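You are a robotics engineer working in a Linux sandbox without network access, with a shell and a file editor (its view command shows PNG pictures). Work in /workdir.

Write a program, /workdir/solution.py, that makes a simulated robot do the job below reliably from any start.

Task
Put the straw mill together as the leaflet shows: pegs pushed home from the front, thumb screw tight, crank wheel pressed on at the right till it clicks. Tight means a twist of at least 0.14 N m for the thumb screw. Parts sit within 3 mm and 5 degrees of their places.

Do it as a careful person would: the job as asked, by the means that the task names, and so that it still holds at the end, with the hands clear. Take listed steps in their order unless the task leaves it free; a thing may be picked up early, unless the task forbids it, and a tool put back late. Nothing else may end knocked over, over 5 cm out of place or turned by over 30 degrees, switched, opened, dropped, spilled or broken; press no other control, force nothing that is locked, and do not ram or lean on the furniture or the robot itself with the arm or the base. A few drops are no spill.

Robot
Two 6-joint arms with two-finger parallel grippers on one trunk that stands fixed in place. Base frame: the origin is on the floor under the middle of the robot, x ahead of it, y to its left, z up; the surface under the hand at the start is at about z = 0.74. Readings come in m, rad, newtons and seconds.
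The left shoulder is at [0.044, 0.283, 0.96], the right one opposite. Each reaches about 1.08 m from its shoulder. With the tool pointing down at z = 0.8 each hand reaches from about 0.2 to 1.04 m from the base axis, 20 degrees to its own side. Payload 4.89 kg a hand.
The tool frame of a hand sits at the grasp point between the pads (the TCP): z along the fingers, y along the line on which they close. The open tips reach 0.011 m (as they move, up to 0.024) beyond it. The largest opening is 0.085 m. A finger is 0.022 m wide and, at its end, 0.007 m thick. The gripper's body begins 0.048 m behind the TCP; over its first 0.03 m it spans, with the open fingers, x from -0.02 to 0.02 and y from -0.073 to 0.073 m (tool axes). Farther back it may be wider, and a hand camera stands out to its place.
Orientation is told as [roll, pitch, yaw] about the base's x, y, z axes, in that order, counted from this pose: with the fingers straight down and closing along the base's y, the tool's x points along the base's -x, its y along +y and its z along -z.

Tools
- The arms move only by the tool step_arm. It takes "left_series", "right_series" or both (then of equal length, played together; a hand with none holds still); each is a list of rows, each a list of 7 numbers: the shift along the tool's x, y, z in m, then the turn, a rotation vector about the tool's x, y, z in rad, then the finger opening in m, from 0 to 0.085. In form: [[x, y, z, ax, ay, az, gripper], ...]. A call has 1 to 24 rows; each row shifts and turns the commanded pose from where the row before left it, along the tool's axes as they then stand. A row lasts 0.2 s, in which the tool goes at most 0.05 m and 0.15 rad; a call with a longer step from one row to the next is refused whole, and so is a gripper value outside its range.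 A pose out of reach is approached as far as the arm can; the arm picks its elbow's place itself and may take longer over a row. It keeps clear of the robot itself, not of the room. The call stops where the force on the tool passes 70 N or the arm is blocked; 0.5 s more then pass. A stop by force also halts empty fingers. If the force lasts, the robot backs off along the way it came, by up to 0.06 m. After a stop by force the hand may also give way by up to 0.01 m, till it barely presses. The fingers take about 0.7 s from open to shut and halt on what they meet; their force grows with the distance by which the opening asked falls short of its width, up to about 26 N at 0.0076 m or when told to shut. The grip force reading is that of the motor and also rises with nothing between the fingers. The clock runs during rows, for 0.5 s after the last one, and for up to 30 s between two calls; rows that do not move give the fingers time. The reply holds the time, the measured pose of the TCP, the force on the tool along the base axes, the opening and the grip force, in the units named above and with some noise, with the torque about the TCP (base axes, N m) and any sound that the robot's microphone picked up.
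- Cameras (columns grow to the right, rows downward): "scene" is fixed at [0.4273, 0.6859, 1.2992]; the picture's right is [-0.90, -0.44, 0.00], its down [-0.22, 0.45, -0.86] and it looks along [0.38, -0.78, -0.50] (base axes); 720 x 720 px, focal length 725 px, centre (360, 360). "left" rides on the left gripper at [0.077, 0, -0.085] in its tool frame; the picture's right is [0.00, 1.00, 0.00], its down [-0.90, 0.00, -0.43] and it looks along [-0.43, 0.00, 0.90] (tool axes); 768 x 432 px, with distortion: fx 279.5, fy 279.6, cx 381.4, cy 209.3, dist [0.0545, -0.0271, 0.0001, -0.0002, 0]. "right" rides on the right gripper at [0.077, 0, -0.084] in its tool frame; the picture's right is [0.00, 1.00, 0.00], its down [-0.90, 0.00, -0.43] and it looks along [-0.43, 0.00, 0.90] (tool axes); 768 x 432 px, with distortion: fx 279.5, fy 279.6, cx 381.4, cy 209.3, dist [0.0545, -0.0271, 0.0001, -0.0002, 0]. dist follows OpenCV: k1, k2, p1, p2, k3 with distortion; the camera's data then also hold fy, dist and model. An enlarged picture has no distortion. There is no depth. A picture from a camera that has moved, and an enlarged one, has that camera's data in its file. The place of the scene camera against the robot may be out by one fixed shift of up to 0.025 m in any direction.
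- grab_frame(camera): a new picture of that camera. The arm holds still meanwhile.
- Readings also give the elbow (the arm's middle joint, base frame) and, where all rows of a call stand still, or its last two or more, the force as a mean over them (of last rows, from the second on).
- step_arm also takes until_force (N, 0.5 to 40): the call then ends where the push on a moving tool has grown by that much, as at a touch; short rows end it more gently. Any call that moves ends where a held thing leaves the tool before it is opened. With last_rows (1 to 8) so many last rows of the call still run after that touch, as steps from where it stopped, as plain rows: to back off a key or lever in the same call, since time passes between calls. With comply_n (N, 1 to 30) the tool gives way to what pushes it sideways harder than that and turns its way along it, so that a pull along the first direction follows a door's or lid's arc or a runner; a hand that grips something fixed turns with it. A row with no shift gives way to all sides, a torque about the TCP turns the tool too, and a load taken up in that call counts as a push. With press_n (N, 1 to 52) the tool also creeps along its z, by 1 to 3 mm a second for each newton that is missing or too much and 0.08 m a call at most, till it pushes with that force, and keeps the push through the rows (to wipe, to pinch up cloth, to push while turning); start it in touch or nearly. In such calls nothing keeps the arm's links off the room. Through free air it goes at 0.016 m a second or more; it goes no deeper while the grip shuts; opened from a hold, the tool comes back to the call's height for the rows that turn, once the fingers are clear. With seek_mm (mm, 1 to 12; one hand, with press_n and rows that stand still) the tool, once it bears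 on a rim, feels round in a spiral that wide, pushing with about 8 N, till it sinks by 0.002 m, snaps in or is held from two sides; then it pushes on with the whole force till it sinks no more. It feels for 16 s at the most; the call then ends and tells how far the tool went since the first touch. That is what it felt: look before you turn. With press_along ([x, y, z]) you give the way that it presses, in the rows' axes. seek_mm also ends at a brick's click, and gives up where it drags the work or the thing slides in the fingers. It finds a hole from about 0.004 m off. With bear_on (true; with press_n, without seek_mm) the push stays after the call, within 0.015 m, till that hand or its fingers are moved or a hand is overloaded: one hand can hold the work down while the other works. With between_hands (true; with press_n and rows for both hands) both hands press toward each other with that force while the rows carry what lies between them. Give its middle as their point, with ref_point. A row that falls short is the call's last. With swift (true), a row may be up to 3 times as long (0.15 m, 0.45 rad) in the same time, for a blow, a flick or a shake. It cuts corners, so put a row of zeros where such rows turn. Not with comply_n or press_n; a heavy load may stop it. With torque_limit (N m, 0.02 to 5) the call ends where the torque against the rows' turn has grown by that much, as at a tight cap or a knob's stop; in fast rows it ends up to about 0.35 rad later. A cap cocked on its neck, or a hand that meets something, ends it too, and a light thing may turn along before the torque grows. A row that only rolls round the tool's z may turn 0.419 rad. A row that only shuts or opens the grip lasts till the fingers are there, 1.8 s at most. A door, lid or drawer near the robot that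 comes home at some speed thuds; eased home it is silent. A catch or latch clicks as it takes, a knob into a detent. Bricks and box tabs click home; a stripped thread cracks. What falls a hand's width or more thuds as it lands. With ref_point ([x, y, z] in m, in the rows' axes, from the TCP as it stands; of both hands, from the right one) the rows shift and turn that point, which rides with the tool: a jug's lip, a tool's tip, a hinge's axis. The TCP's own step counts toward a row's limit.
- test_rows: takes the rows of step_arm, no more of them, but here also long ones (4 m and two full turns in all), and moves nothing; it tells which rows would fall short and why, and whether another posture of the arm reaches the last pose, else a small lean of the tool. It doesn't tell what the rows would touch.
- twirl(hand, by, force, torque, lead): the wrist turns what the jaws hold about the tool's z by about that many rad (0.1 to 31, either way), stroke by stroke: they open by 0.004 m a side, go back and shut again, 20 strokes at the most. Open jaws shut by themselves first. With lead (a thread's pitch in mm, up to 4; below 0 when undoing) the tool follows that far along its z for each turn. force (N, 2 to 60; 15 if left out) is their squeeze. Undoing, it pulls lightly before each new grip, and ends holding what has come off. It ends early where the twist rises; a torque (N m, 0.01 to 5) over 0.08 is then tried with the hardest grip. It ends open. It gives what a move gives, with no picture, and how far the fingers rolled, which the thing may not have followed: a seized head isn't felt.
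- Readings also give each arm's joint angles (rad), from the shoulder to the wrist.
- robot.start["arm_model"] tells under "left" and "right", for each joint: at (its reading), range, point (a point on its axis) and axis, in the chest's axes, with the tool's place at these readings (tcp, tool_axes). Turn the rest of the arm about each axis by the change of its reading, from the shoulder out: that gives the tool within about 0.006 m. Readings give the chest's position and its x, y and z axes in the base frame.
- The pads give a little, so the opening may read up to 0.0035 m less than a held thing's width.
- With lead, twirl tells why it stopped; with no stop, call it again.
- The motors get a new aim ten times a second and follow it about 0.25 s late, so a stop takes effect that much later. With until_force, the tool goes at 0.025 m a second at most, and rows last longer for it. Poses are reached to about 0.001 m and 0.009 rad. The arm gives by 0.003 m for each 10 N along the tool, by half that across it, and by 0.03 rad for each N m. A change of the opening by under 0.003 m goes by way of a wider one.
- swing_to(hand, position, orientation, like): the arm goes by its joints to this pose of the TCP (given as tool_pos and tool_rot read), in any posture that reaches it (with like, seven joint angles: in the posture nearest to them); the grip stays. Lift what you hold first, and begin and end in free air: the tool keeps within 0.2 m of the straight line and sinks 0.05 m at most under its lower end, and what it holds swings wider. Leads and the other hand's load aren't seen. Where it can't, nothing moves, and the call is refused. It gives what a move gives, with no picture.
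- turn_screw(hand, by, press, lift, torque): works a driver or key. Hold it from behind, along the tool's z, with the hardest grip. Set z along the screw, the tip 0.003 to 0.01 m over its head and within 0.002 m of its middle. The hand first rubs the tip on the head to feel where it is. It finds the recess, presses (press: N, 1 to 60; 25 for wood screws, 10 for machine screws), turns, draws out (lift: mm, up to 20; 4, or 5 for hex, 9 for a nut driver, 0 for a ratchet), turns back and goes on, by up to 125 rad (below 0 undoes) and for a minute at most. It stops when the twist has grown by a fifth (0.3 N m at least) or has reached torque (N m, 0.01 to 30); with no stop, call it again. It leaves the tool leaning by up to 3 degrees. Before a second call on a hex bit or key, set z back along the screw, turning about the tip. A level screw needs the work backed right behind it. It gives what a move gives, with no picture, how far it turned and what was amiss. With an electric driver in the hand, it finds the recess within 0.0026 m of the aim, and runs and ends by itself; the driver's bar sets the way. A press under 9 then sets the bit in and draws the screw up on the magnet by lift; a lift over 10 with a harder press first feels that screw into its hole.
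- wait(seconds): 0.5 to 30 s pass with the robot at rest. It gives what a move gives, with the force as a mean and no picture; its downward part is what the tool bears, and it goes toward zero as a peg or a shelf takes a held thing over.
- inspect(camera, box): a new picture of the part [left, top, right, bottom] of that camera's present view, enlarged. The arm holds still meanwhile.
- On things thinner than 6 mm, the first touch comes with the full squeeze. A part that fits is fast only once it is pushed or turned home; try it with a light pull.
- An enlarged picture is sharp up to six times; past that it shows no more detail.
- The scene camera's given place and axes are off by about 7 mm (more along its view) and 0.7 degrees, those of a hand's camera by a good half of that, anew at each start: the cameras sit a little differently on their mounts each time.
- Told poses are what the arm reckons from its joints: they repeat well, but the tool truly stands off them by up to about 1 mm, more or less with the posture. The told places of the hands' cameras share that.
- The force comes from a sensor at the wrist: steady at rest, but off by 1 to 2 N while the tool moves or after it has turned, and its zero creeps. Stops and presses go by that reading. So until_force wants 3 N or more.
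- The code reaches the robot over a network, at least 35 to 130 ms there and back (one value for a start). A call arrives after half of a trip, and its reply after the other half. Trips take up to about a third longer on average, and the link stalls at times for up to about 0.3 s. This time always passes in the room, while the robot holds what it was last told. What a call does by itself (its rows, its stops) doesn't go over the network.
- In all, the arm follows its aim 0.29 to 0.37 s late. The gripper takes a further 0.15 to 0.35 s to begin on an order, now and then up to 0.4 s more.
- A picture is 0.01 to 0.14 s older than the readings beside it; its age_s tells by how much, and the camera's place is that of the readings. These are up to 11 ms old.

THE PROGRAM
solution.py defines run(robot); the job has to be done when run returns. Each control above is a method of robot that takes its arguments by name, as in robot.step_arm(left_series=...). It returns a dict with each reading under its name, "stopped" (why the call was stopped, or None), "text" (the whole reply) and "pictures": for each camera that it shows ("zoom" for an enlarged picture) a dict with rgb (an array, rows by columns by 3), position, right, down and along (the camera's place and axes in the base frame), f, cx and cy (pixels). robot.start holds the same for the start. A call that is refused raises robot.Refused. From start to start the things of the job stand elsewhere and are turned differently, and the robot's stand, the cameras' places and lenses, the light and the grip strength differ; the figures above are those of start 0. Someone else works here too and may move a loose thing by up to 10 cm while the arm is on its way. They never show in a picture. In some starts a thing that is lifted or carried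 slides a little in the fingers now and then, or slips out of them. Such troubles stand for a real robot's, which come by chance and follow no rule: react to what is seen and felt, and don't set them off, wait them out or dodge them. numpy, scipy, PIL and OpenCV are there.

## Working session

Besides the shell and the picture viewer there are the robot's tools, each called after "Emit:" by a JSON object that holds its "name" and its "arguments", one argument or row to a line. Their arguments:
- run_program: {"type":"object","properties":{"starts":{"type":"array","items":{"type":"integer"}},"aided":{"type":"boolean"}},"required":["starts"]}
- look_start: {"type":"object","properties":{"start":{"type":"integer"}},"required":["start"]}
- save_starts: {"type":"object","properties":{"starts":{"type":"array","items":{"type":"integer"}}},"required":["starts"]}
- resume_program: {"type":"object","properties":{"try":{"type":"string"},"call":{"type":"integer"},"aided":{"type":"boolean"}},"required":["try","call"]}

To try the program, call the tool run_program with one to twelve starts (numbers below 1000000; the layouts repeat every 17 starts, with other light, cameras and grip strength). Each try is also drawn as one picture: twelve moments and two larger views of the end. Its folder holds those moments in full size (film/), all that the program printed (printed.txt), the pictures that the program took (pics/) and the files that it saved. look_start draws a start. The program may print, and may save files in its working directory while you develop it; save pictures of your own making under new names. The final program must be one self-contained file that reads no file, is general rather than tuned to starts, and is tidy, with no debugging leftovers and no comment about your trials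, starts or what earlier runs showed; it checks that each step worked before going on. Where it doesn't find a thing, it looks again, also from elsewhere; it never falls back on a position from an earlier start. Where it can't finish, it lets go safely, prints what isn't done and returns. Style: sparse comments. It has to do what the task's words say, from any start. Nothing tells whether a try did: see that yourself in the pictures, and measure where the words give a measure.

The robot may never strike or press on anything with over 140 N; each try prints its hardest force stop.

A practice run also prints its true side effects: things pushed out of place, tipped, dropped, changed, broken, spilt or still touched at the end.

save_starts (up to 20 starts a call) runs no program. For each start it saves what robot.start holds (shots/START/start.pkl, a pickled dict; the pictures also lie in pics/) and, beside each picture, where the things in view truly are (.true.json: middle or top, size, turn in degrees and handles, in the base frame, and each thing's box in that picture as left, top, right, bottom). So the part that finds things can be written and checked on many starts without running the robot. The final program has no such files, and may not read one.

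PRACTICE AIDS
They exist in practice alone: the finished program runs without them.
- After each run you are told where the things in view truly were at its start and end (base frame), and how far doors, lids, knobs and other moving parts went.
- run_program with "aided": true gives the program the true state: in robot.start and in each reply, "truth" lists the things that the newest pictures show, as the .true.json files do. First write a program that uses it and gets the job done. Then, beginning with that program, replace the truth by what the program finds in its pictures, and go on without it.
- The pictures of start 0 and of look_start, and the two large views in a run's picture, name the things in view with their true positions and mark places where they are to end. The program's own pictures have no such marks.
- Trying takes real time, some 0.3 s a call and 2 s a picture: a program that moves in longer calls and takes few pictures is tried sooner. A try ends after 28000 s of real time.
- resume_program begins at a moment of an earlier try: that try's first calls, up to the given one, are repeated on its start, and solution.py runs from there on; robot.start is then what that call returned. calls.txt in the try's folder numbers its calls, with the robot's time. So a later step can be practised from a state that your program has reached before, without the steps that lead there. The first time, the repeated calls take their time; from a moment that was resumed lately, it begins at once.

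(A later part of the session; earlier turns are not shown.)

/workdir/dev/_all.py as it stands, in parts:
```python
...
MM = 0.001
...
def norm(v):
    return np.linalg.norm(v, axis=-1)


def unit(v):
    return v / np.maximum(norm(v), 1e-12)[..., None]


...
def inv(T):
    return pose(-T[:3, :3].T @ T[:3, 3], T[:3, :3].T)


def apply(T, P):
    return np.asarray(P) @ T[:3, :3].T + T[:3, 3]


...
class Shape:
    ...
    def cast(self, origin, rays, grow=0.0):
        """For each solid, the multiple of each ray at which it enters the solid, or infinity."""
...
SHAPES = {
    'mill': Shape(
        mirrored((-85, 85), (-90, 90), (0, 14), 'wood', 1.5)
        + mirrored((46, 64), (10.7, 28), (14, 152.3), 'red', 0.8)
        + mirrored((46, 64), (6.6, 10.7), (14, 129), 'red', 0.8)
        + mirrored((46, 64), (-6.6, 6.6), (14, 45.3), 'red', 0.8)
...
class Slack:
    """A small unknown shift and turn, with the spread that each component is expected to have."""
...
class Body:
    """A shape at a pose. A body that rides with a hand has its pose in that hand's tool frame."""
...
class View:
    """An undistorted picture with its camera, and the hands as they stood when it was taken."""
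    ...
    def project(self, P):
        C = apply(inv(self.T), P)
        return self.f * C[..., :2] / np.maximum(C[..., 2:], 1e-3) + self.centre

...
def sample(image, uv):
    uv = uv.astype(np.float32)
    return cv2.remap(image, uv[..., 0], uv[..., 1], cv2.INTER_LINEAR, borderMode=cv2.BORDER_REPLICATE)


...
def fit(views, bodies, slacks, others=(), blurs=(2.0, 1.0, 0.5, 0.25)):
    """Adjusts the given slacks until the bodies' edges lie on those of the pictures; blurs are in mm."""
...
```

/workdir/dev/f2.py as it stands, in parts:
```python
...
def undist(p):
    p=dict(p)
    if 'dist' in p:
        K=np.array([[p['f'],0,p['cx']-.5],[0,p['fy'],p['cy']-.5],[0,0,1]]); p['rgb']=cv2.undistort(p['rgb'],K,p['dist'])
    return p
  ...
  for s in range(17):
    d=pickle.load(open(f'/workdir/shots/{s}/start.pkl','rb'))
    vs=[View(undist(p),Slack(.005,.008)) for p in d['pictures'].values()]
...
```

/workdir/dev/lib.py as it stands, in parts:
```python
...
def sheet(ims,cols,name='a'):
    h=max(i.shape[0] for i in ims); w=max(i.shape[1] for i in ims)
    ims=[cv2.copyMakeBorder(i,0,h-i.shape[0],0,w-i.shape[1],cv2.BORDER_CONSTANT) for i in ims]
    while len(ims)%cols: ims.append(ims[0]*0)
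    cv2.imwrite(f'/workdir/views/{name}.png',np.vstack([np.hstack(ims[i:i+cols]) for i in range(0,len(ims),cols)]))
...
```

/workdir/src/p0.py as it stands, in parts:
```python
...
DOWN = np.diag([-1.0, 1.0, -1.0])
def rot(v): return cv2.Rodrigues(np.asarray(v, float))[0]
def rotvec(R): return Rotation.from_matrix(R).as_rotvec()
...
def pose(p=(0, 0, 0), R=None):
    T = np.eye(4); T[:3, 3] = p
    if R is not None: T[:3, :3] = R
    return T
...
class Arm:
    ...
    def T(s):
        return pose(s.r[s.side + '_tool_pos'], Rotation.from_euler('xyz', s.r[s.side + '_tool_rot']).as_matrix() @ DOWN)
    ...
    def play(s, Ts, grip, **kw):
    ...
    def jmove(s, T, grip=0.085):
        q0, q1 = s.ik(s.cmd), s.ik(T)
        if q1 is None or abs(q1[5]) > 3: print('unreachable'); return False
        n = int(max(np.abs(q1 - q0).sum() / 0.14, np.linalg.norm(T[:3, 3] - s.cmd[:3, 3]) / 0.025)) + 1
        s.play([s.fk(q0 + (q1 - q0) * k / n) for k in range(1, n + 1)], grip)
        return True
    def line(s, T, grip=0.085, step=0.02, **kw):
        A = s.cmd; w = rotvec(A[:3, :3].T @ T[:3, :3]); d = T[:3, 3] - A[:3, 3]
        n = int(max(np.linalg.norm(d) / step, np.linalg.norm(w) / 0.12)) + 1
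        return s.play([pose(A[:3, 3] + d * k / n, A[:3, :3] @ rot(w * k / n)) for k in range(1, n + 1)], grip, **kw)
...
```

```bash
cd /workdir; cat > src/probe2.py <<'E'

import pickle
def run(robot):
    L, A = Arm(robot, 'left'), Arm(robot, 'right')
    log = []
    sc = robot.start['pictures']['scene']
    def scene(target, rad):
        d = np.array(target) - sc['position']; z = d @ sc['along']
        u, v, h = 360 + sc['f'] * (d @ sc['right']) / z, 360 + sc['f'] * (d @ sc['down']) / z, sc['f'] * rad / z
        r = robot.inspect(camera='scene', box=[int(np.clip(b, 0, 720)) for b in (u - h, v - h, u + h, v + h)])
        log.append((A.T, A.r['right_width'], r['pictures']['zoom'], A.q))
    L.jmove(pose([0.4, 0.55, 1.1], DOWN))
    P = np.array([0.72, -0.28, 1.03]); d = P - sc['position']; yaw = np.arctan2(d[1], d[0])
    for w in (0.085, 0.055, 0.03, 0.005):
        A.jmove(pose(P, rot(Z * yaw) @ DOWN), w); A.play([A.cmd] * 6, w); scene(P + Z * 0.06, 0.11)
    A.jmove(pose(P, rot(Z * (yaw - np.pi / 2)) @ DOWN), 0.055); scene(P + Z * 0.06, 0.125)
    P[2] = 0.86
    A.jmove(pose(P, rot(Z * (yaw - np.pi / 2)) @ DOWN), 0.055); scene(P + Z * 0.16, 0.22)
    def err(t): 
        D = A.T - A.cmd
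        print(t, A.r['clock'], (D[:3, 3] * 1000).round(1), (rotvec(A.T[:3, :3] @ A.cmd[:3, :3].T) * 1000).round(1), A.r['right_ft_force'], A.r['right_moment'])
    err('arrive')
    for k in range(3):
        A.r = robot.wait(seconds=1); err('wait')
    print(A.r['text'])
    for d in (X, X, X, -X, -X, Y, Y, -Y, Z, Z, -Z, -Z):
        A.line(pose(d * 0.0003) @ A.cmd, 0.055); err(d)
    for d in (X, -X, Y, -Y, Z, -Z):
        A.line(pose(d * 0.02) @ A.cmd, 0.055, 0.004); err(d * 20)
    for d in (X, X, -X, Y, Y, -Y, Z, Z, -Z):
        A.line(A.cmd @ pose(R=rot(d * 0.004)), 0.055); err(('rot', d))
    for k in range(2):
        p = robot.inspect(camera='right', box=[300, 200, 460, 290])['pictures']['zoom']; print(p['position'], p['along'], p['right'])
    A.jmove(pose([0.70, -0.33, 0.775], DOWN), 0.02); A.play([A.cmd] * 3, 0.02); err('above')
    r = A.line(pose(-Z * 0.02) @ A.cmd, 0.02, 0.001, until_force=5); print(r['text'], r.keys())
    print(A.T[:3, 3]); A.line(pose(Z * 0.01) @ A.cmd, 0.02); err('up')
    r = A.line(pose(-Z * 0.02) @ A.cmd, 0.02, 0.005, until_force=5); err('touch')
    print(A.T[:3, 3]); A.line(pose(Z * 0.01) @ A.cmd, 0.055); A.play([A.cmd] * 3, 0.055); err('up')
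    r = A.line(pose(-Z * 0.02) @ A.cmd, 0.055, 0.001, until_force=5); err('touch'); print(A.T[:3, 3])
    A.line(pose(Z * 0.05) @ A.cmd, 0.055); err('up')
    pickle.dump(log, open('probe2.pkl', 'wb'))
E
cat src/p0.py src/probe2.py > solution.py
```

```text
(no output)
```

Emit:
{"name": "run_program", "arguments": {
  "starts": [4]
}}

```text
start 4: the program ran to its end; ended at 81 s after 58 calls; force stops 0; side effects: none; picture: runs/006_start4/film.png
truly, at the start (base frame, m): long pale roller middle [0.935, 0.154, 0.765], turned 62.0 degrees; short dark roller middle [1.006, 0.117, 0.765], turned 52.0 degrees; brass saddle middle [0.798, 0.093, 0.753], turned -36.0 degrees; beech bridge middle [0.721, -0.126, 0.749], turned 123.0 degrees; locking peg middle [0.772, -0.238, 0.749], turned -75.0 degrees; straw guide middle [0.773, 0.237, 0.75], turned 25.0 degrees; locking peg middle [0.945, -0.223, 0.749], turned -88.0 degrees; straw guide middle [0.878, 0.33, 0.75], turned -2.0 degrees; thumb screw middle [0.883, -0.425, 0.766], turned -165.0 degrees; crank wheel middle [0.791, -0.463, 0.76], turned -41.0 degrees; beaded caul middle [0.76, -0.655, 0.747], turned -90.0 degrees; screw block middle [0.883, -0.425, 0.752], turned -75.0 degrees
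truly, at the end (base frame, m): long pale roller middle [0.935, 0.154, 0.765], turned 62.0 degrees; short dark roller middle [1.006, 0.117, 0.765], turned 52.0 degrees; brass saddle middle [0.798, 0.093, 0.753], turned -36.0 degrees; beech bridge middle [0.721, -0.126, 0.749], turned 123.0 degrees; locking peg middle [0.772, -0.238, 0.749], turned -75.0 degrees; straw guide middle [0.773, 0.237, 0.75], turned 25.0 degrees; locking peg middle [0.945, -0.223, 0.749], turned -88.0 degrees; straw guide middle [0.878, 0.33, 0.75], turned -2.0 degrees; thumb screw middle [0.883, -0.425, 0.766], turned -165.0 degrees; crank wheel middle [0.791, -0.463, 0.76], turned -41.0 degrees; screw block middle [0.883, -0.425, 0.752], turned -75.0 degrees; beaded caul middle [0.76, -0.655, 0.747], turned -90.0 degrees; beaded caul middle [0.852, -0.655, 0.747], turned -90.0 degrees; dark pressure bar middle [0.944, -0.655, 0.749], turned -90.0 degrees
-1.000e-04]
[ 0.6818 -0.213   0.9461] [ 0.2116 -0.3679 -0.9055] [ 8.668e-01  4.987e-01 -1.000e-04]
above 66.7 [0.  0.4 0.5] [ 2.  4. -3.] [0.1, 0.2, 0.0] [-0.03, 0.02, 0.01]
STOP stopped in row 14 (right hand): the force on the tool changed by as much as was asked; the commanded pose now lies on the row's line, as far along as the tool got
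clock: 70.1
left_tool_pos: [0.3997, 0.5502, 1.1003]
left_tool_rot: [0.0, 0.0, 0.0]
left_ft_force: [0.2, -0.2, -0.3]
left_moment: [0.02, 0.02, 0.0]
left_width: 0.0851
left_gripper_force: 0.1
left_joint angles: [-0.744, -0.37, 0.0, 1.977, 1.607, 1.571, -0.742]
left_elbow: [-0.0479, 0.3112, 1.3559]
right_tool_pos: [0.6998, -0.3296, 0.7641]
right_tool_rot: [0.002, 0.004, -0.003]
right_ft_force: [-0.7, -0.3, 0.6]
right_moment: [0.03, -0.07, -0.01]
right_width: 0.0196
right_gripper_force: 0.1
right_joint angles: [-0.07, 0.672, 0.0, 1.716, 2.384, 1.569, -0.066]
right_elbow: [0.325, -0.4311, 1.2919]
right joints allow a turn about the tool's z of: [3.142, -2.967]
chest position: [0.0001, 0.0002, 0.9599]
chest axes: [[1.0, 0.0, 0.0], [0.0, 1.0, 0.0], [0.0, 0.0, 1.0]]
stopped in row 14 (right hand): the force on the tool changed by as much as was asked; the commanded pose now lies on the row's line, as far along as the tool got dict_keys(['stopped', 'text', 'clock', 'left_tool_pos', 'left_tool_rot', 'left_ft_force', 'left_moment', 'left_width', 'left_gripper_force', 'left_joint angles', 'left_elbow', 'right_tool_pos', 'right_tool_rot', 'right_ft_force', 'right_moment', 'right_width', 'right_gripper_force', 'right_joint angles', 'right_elbow', "right joints allow a turn about the tool's z of", 'chest position', 'chest axes', 'stopped in row 14 (right hand)', 'pictures'])
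[ 0.6998 -0.3296  0.7641]
up 71.0 [ 0.  -0.2 -0.4] [0. 0. 0.] [-0.2, -0.2, -0.6] [0.03, -0.02, 0.0]
STOP stopped in row 5 (right hand): the force on the tool changed by as much as was asked; the commanded pose now lies on the row's line, as far along as the tool got
touch 72.6 [0. 0. 0.] [0. 0. 0.] [-0.9, -0.3, 1.5] [0.03, -0.11, 0.01]
[ 0.6997 -0.3296  0.7642]
up 75.6 [-0.1  0.  -0.3] [0. 0. 0.] [-0.2, -0.2, 0.2] [0.03, -0.04, 0.0]
STOP stopped in row 16 (right hand): the force on the tool changed by as much as was asked; the commanded pose now lies on the row's line, as far along as the tool got
touch 79.5 [0. 0. 0.] [0. 0. 0.] [-0.2, 0.3, 1.2] [-0.04, -0.04, 0.01]
[ 0.6998 -0.3297  0.7597]
up 80.8 [-0.4  0.1 -0.3] [0. 0. 0.] [0.0, 0.2, 0.0] [-0.03, 0.01, -0.02]
```

```bash
cd /workdir; d=$(ls -d runs/* | tail -1); head -60 $d/printed.txt | grep -v -e ^left -e ^chest| cut -c1-200; cat > dev/g1.py <<'E'
from lib import *
log=pickle.load(open('/workdir/runs/006_start4/probe2.pkl','rb'))
ims=[]
for i,(T,w,p,q) in enumerate(log):
    v=View(p,Slack(0,0)); k=2.2 if i<5 else 1.1
    a,b=np.meshgrid((np.arange(528)-264)/k,(np.arange(528)-440)/k)
    P=a[...,None]*(Y if i<4 else X)+b[...,None]*Z
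    im=sample(v.rgb,v.project(apply(T,P*MM)))[:,:,::-1]; im=(255*(im/255).clip(0,1)**.5).astype(np.uint8).copy()
    st=20 if i<5 else 40
    for g in range(-400,400,st):
        cv2.line(im,(int(264+g*k),0),(int(264+g*k),528),(0,160,0) if g else (0,0,255),1); cv2.line(im,(0,int(440+g*k)),(528,int(440+g*k)),(0,160,0) if g else (0,0,255),1)
        cv2.putText(im,str(g),(0,int(440+g*k)),0,.35,(255,0,0))
    ims.append(im); print(w)
sheet(ims,3)
E
cd dev; python3 g1.py
```

```text
arrive 25.5 [ 0.1 -0.   1. ] [-1.7 -1.  -0.4] [-2.1, 3.1, 2.2] [-0.47, -0.32, -0.01]
wait 27.2 [ 0. -0.  1.] [-1.7 -1.  -0.4] [-2.1, 2.8, 2.2] [-0.43, -0.3, -0.01]
wait 28.8 [ 0. -0.  1.] [-1.7 -1.  -0.4] [-2.0, 3.1, 2.2] [-0.48, -0.28, -0.02]
wait 30.4 [-0.1 -0.   1. ] [-1.7 -1.  -0.4] [-2.1, 3.1, 2.3] [-0.48, -0.3, -0.01]
clock: 30.4
right_tool_pos: [0.7199, -0.28, 0.861]
right_tool_rot: [0.0, -0.002, -1.04]
right_ft_force: [-2.1, 3.1, 2.3]
right_mean force: [-2.07, 3.11, 2.23]
right_moment: [-0.48, -0.3, -0.01]
right_width: 0.0547
right_gripper_force: 0.0
right_joint angles: [0.01, 0.578, 0.0, 1.567, 2.147, 1.573, 1.049]
right_elbow: [0.292, -0.4108, 1.3161]
[1. 0. 0.] 31.4 [-0.3 -0.   1. ] [-1.7 -1.  -0.4] [-2.2, 3.1, 2.2] [-0.48, -0.32, -0.01]
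[1. 0. 0.] 32.3 [-0.6 -0.   1. ] [-1.7 -1.  -0.4] [-2.2, 3.0, 2.1] [-0.46, -0.32, -0.01]
[1. 0. 0.] 33.2 [-1. -0.  1.] [-1.7 -1.  -0.4] [-2.2, 3.2, 2.1] [-0.48, -0.31, -0.01]
[-1. -0. -0.] 34.2 [-0.6 -0.   1. ] [-1.7 -1.  -0.4] [-2.2, 3.2, 2.2] [-0.49, -0.32, -0.02]
[-1. -0. -0.] 35.1 [-0.3 -0.   1. ] [-1.7 -1.  -0.4] [-2.2, 3.4, 2.3] [-0.51, -0.32, -0.02]
[0. 1. 0.] 36.0 [-0.3 -0.3  1. ] [-1.7 -1.  -0.4] [-2.2, 3.2, 2.4] [-0.48, -0.33, -0.01]
[0. 1. 0.] 37.0 [-0.3 -0.6  1. ] [-1.7 -1.  -0.4] [-1.9, 3.4, 2.2] [-0.5, -0.29, -0.01]
[-0. -1. -0.] 37.9 [-0.4 -0.3  1. ] [-1.7 -1.  -0.4] [-2.2, 3.2, 2.3] [-0.48, -0.32, -0.01]
[0. 0. 1.] 38.9 [-0.3 -0.3  0.7] [-1.7 -1.  -0.4] [-2.1, 3.4, 2.3] [-0.5, -0.3, -0.01]
[0. 0. 1.] 39.8 [-0.3 -0.3  0.4] [-1.7 -1.  -0.4] [-2.1, 3.2, 2.2] [-0.47, -0.31, -0.02]
[-0. -0. -1.] 40.7 [-0.4 -0.3  0.7] [-1.7 -1.  -0.4] [-2.3, 3.5, 2.2] [-0.52, -0.34, -0.01]
[-0. -0. -1.] 41.6 [-0.3 -0.3  1. ] [-1.7 -1.  -0.4] [-2.3, 3.0, 2.1] [-0.46, -0.33, -0.01]
[20.  0.  0.] 43.8 [-0.1  0.4  0.5] [-1.7 -1.  -0.4] [-2.6, 4.1, 2.8] [-0.63, -0.39, -0.01]
[-20.  -0.  -0.] 45.9 [-0.5  0.2  0.6] [-1.7 -1.  -0.4] [-2.2, 3.2, 2.0] [-0.49, -0.31, 0.0]
[ 0. 20.  0.] 47.8 [-0.3  0.2  0.1] [-1.7 -1.  -0.4] [-2.0, 3.4, 2.0] [-0.53, -0.29, -0.01]
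[ -0. -20.  -0.] 49.8 [0.3 0.1 0.4] [-1.7 -1.  -0.4] [-2.3, 3.6, 2.2] [-0.55, -0.32, -0.01]
[ 0.  0. 20.] 51.7 [ 0.3  0.4 -0. ] [-1.7 -1.  -0.4] [-2.2, 3.8, 1.9] [-0.57, -0.32, -0.02]
[ -0.  -0. -20.] 53.6 [0.  0.3 0.3] [-1.7 -1.  -0.4] [-2.3, 4.0, 2.4] [-0.59, -0.34, -0.01]
('rot', array([1., 0., 0.])) 54.6 [0.  0.3 0.2] [ 0.3 -4.5 -0.4] [-2.1, 3.7, 2.4] [-0.56, -0.31, -0.01]
('rot', array([1., 0., 0.])) 55.5 [-0.1  0.3  0.2] [-3.1 -0.7 -0.4] [-2.0, 3.9, 2.5] [-0.58, -0.29, -0.01]
('rot', array([-1., -0., -0.])) 56.4 [-0.1  0.2  0.3] [-5.1  2.8 -0.4] [-1.9, 3.7, 2.3] [-0.55, -0.29, -0.01]
('rot', array([0., 1., 0.])) 57.4 [-0.1  0.2  0.3] [ 4.6 -1.9 -0.4] [-2.1, 3.7, 2.1] [-0.56, -0.31, 0.0]
('rot', array([0., 1., 0.])) 58.3 [-0.1  0.1  0.3] [ 0.7 -3.1 -0.4] [-2.3, 3.8, 2.0] [-0.57, -0.34, 0.0]
('rot', array([-0., -1., -0.])) 59.2 [-0.1  0.1  0.3] [ 4.1 -1.1 -0.4] [-2.3, 3.6, 2.1] [-0.54, -0.35, -0.01]
('rot', array([0., 0., 1.])) 60.2 [-0.1  0.1  0.3] [ 4.1 -1.1  3.6] [-2.3, 3.8, 2.1] [-0.57, -0.34, -0.01]
('rot', array([0., 0., 1.])) 61.1 [-0.2  0.1  0.3] [ 3.6 -0.2 -1.4] [-2.1, 3.7, 1.9] [-0.56, -0.32, -0.01]
('rot', array([-0., -0., -1.])) 62.0 [-0.1  0.1  0.3] [ 3.6 -0.2 -5.4] [-2.2, 3.4, 2.0] [-0.52, -0.32, -0.01]
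[ 0.6818 -0.213   0.9461] [ 0.2116 -0.3679 -0.9055] [ 8.668e-01  4.987e-01 -1.000e-04]
[ 0.6818 -0.213   0.9461] [ 0.2116 -0.3679 -0.9055] [ 8.668e-01  4.987e-01 -1.000e-04]
above 66.7 [0.  0.4 0.5] [ 2.  4. -3.] [0.1, 0.2, 0.0] [-0.03, 0.02, 0.01]
STOP stopped in row 14 (right hand): the force on the tool changed by as much as was asked; the commanded pose now lies on the row's line, as far along as the tool got
clock: 70.1
0.0851
0.0553
0.0304
0.0043
0.0547
0.0547
```

View /workdir/views/a.png

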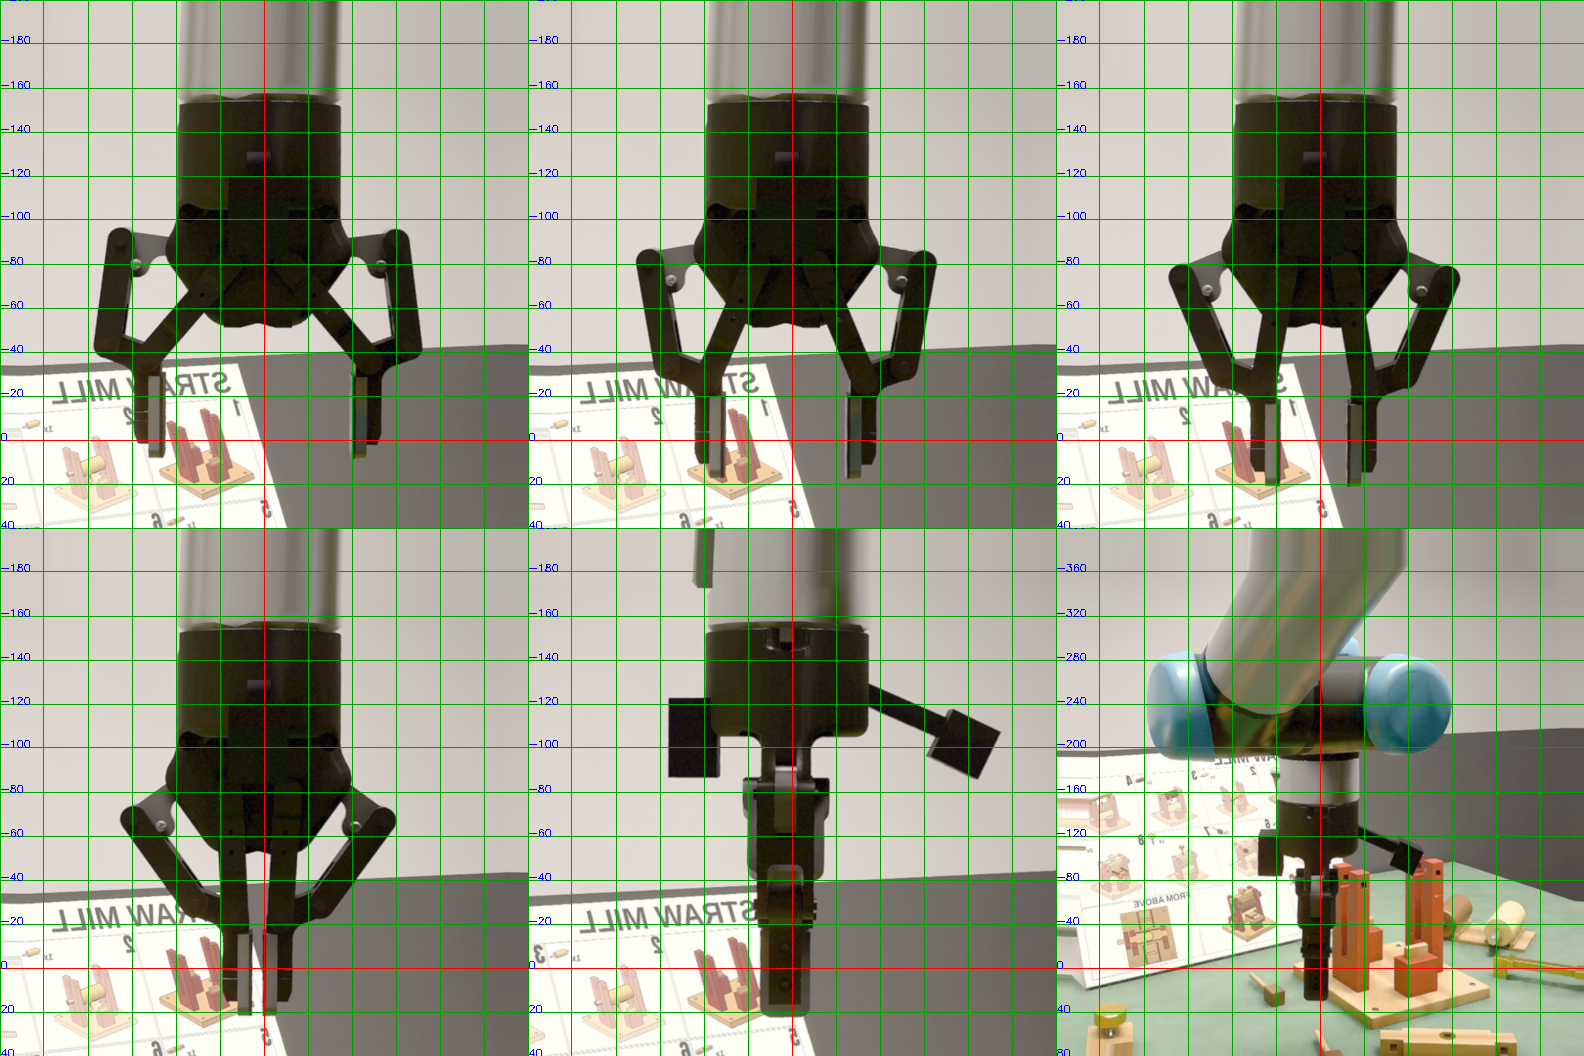

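```bash
cd /workdir/dev; cat >> lib.py <<'E'
NAMES={'long pale roller':'pale roller','short dark roller':'dark roller','brass saddle':'saddle','beech bridge':'bridge','locking peg':'peg','straw guide':'guide','thumb screw':'screw','crank wheel':'wheel','screw block':'block'}
def truth(s):
    T={}
    for c in ['scene','left','right']:
        for t in json.load(open(f'/workdir/shots/{s%17}/pics/000_{c}.true.json'))['things']: T[(t['name'],tuple(t['centre']))]=t
    out=[]
    for t in T.values():
        if t['name'] in NAMES:
            k=NAMES[t['name']]; R=rot(Z*np.radians(t['yaw']+(180 if 'roller' in k else 0)))
            out.append(Body(k,pose(np.array(t['centre'])-R@SHAPES[k].middle,R)))
    return out
def true_mill(s):
    T=pickle.load(open('/workdir/dev/mills.pkl','rb'))[s%17]
    if s%17==9: return pose([.73,.185,.74])
    return pose([min((.84,.89),key=lambda v:abs(v-T[0,3])),min((-.03,-.08,-.13),key=lambda v:abs(v-T[1,3])),.74],rot(-Z*np.pi/2))
E
cat > c1.py <<'E'
from lib import *
from f2 import undist
data={}
for s in [int(x) for x in os.listdir('../shots')]:
    d=pickle.load(open(f'/workdir/shots/{s}/start.pkl','rb'))
    bs=truth(s)+[Body('mill',true_mill(s))]
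    for c in ('left','right'):
        v=View(undist(d['pictures'][c]),Slack(.005,.008))
        fit([v],bs,[v.mount],blurs=(8,5,3,2,1))
        r,g,b=v.rgb.transpose(2,0,1); green=(g>1.15*r)&(g>1.05*b)&(g>40)
        ref=np.median(v.rgb[green],0)
        uv=np.stack(np.meshgrid(np.arange(20,748),np.arange(5,235)),-1).reshape(-1,2)
        rays=np.c_[(uv-v.centre)/v.f,np.ones(len(uv))]@v.T[:3,:3].T; eye=v.T[:3,3]
        depth=np.full(len(uv),np.inf); lab=np.zeros(len(uv),int); names=['-']
        for bd in bs:
            near=np.where(norm(np.cross(unit(rays),bd.middle-eye))<bd.shape.radius)[0]
            if not len(near): continue
            h=bd.shape.cast(apply(inv(bd.T),eye),rays[near]@bd.T[:3,:3])
            for sol,t in zip(bd.shape.solids,h):
                if sol.colour not in names: names.append(sol.colour)
                m=t<depth[near]; depth[near[m]]=t[m]; lab[near[m]]=names.index(sol.colour)
        px=v.rgb[uv[:,1],uv[:,0]]
        for i,n in enumerate(names[1:],1):
            m=cv2.erode((lab==i).reshape(230,-1).astype(np.uint8),np.ones((3,3))).ravel()>0
            data.setdefault(n,[]).append((px[m][::max(1,m.sum()//150)],ref))
        P=eye+rays*((.74-eye[2])/rays[:,2:]); Q=apply(inv(bs[-1].T),P)
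        m=cv2.erode(((lab==0)&(np.abs(Q[:,0])<.36)&(Q[:,1]>-.2)&(Q[:,1]<.08)).reshape(230,-1).astype(np.uint8),np.ones((5,5))).ravel()>0
        data.setdefault('table',[]).append((px[m][::max(1,m.sum()//200)],ref))
        w=v.rgb[(v.rgb.min(2)>1.25*ref[1])]; data.setdefault('white',[]).append((w[::max(1,len(w)//100)],ref))
        if c=='left': print(s,ref.round(),np.median(w,0).round() if len(w) else '',end=' | ')
pickle.dump(data,open('col.pkl','wb'))
im=np.full((600,1500,3),255,np.uint8)
cols=dict(table=(0,160,0),wood=(0,140,255),pale=(200,200,0),dark=(60,30,30),brass=(200,0,200),red=(0,0,255),steel=(150,150,150),white=(255,100,100))
for n,L in data.items():
    for px,ref in L:
        l=np.log(px+6); a=l[:,0]-l[:,1]; b=l[:,1]-l[:,2]; hue=np.degrees(np.arctan2(b,a)); val=l[:,0]-np.log(ref[1])
        for i in range(len(a)):
            cv2.circle(im,(int(200+a[i]*300),int(500-b[i]*220)),1,cols[n],-1)
            if np.hypot(a[i],b[i])>.12: cv2.circle(im,(int(850+hue[i]*3.5),int(200-val[i]*180)),1,cols[n],-1)
for h in range(0,181,15): cv2.putText(im,str(h),(int(845+h*3.5),590),0,.4,(0,0,0))
for v in (-1.5,-1,-.5,0,.5): cv2.putText(im,str(v),(770,int(204-v*180)),0,.4,(0,0,0))
for v in (-.5,0,.5,1,1.5): cv2.putText(im,str(v),(int(195+v*300),590),0,.4,(0,0,0)); cv2.putText(im,str(v),(0,int(504-v*220)),0,.4,(0,0,0))
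cv2.imwrite('../views/a.png',im)
E
python3 c1.py
```

```text
3 [114. 148. 120.] [248. 243. 235.] | 1009 [123. 161. 134.] [254. 254. 253.] | 8 [108. 147. 120.] [228. 236. 231.] | 5 [151. 199. 165.] [254. 254. 254.] | 17 [165. 201. 160.] [255. 255. 255.] | 26 [102. 127. 105.] [222. 219. 207.] | 9 [134. 160. 131.] [254. 250. 236.] | 2 [129. 172. 142.] [254. 254. 254.] | 11 [133. 168. 139.] [249. 244. 238.] | 13 [148. 180. 138.] [249. 244. 226.] | 6 [102. 136. 109.] [229. 202. 178.] | 14 [113. 144. 107.] [244. 239. 221.] | 60 [ 99. 118.  86.] [236. 220. 195.] | 7 [119. 149. 112.] [253. 248. 231.] | 0 [104. 136. 108.] [233. 232. 221.] | 10 [108. 133. 101.] [232. 222. 207.] | 18 [109. 133. 101.] [247. 227. 207.] | 15 [117. 148. 114.] [254. 252. 234.] | 43 [105. 136. 114.] [217. 223. 217.] | 20000 [148. 184. 145.] [239. 240. 232.] | 12 [117. 147. 115.] [241. 239. 227.] | 16 [121. 160. 131.] [229. 233. 227.] | 999999 [103. 134. 100.] [235. 234. 214.] | 4 [139. 172. 140.] [229. 225. 219.] | 1 [ 99. 131. 105.] [237. 237. 229.] | 
```

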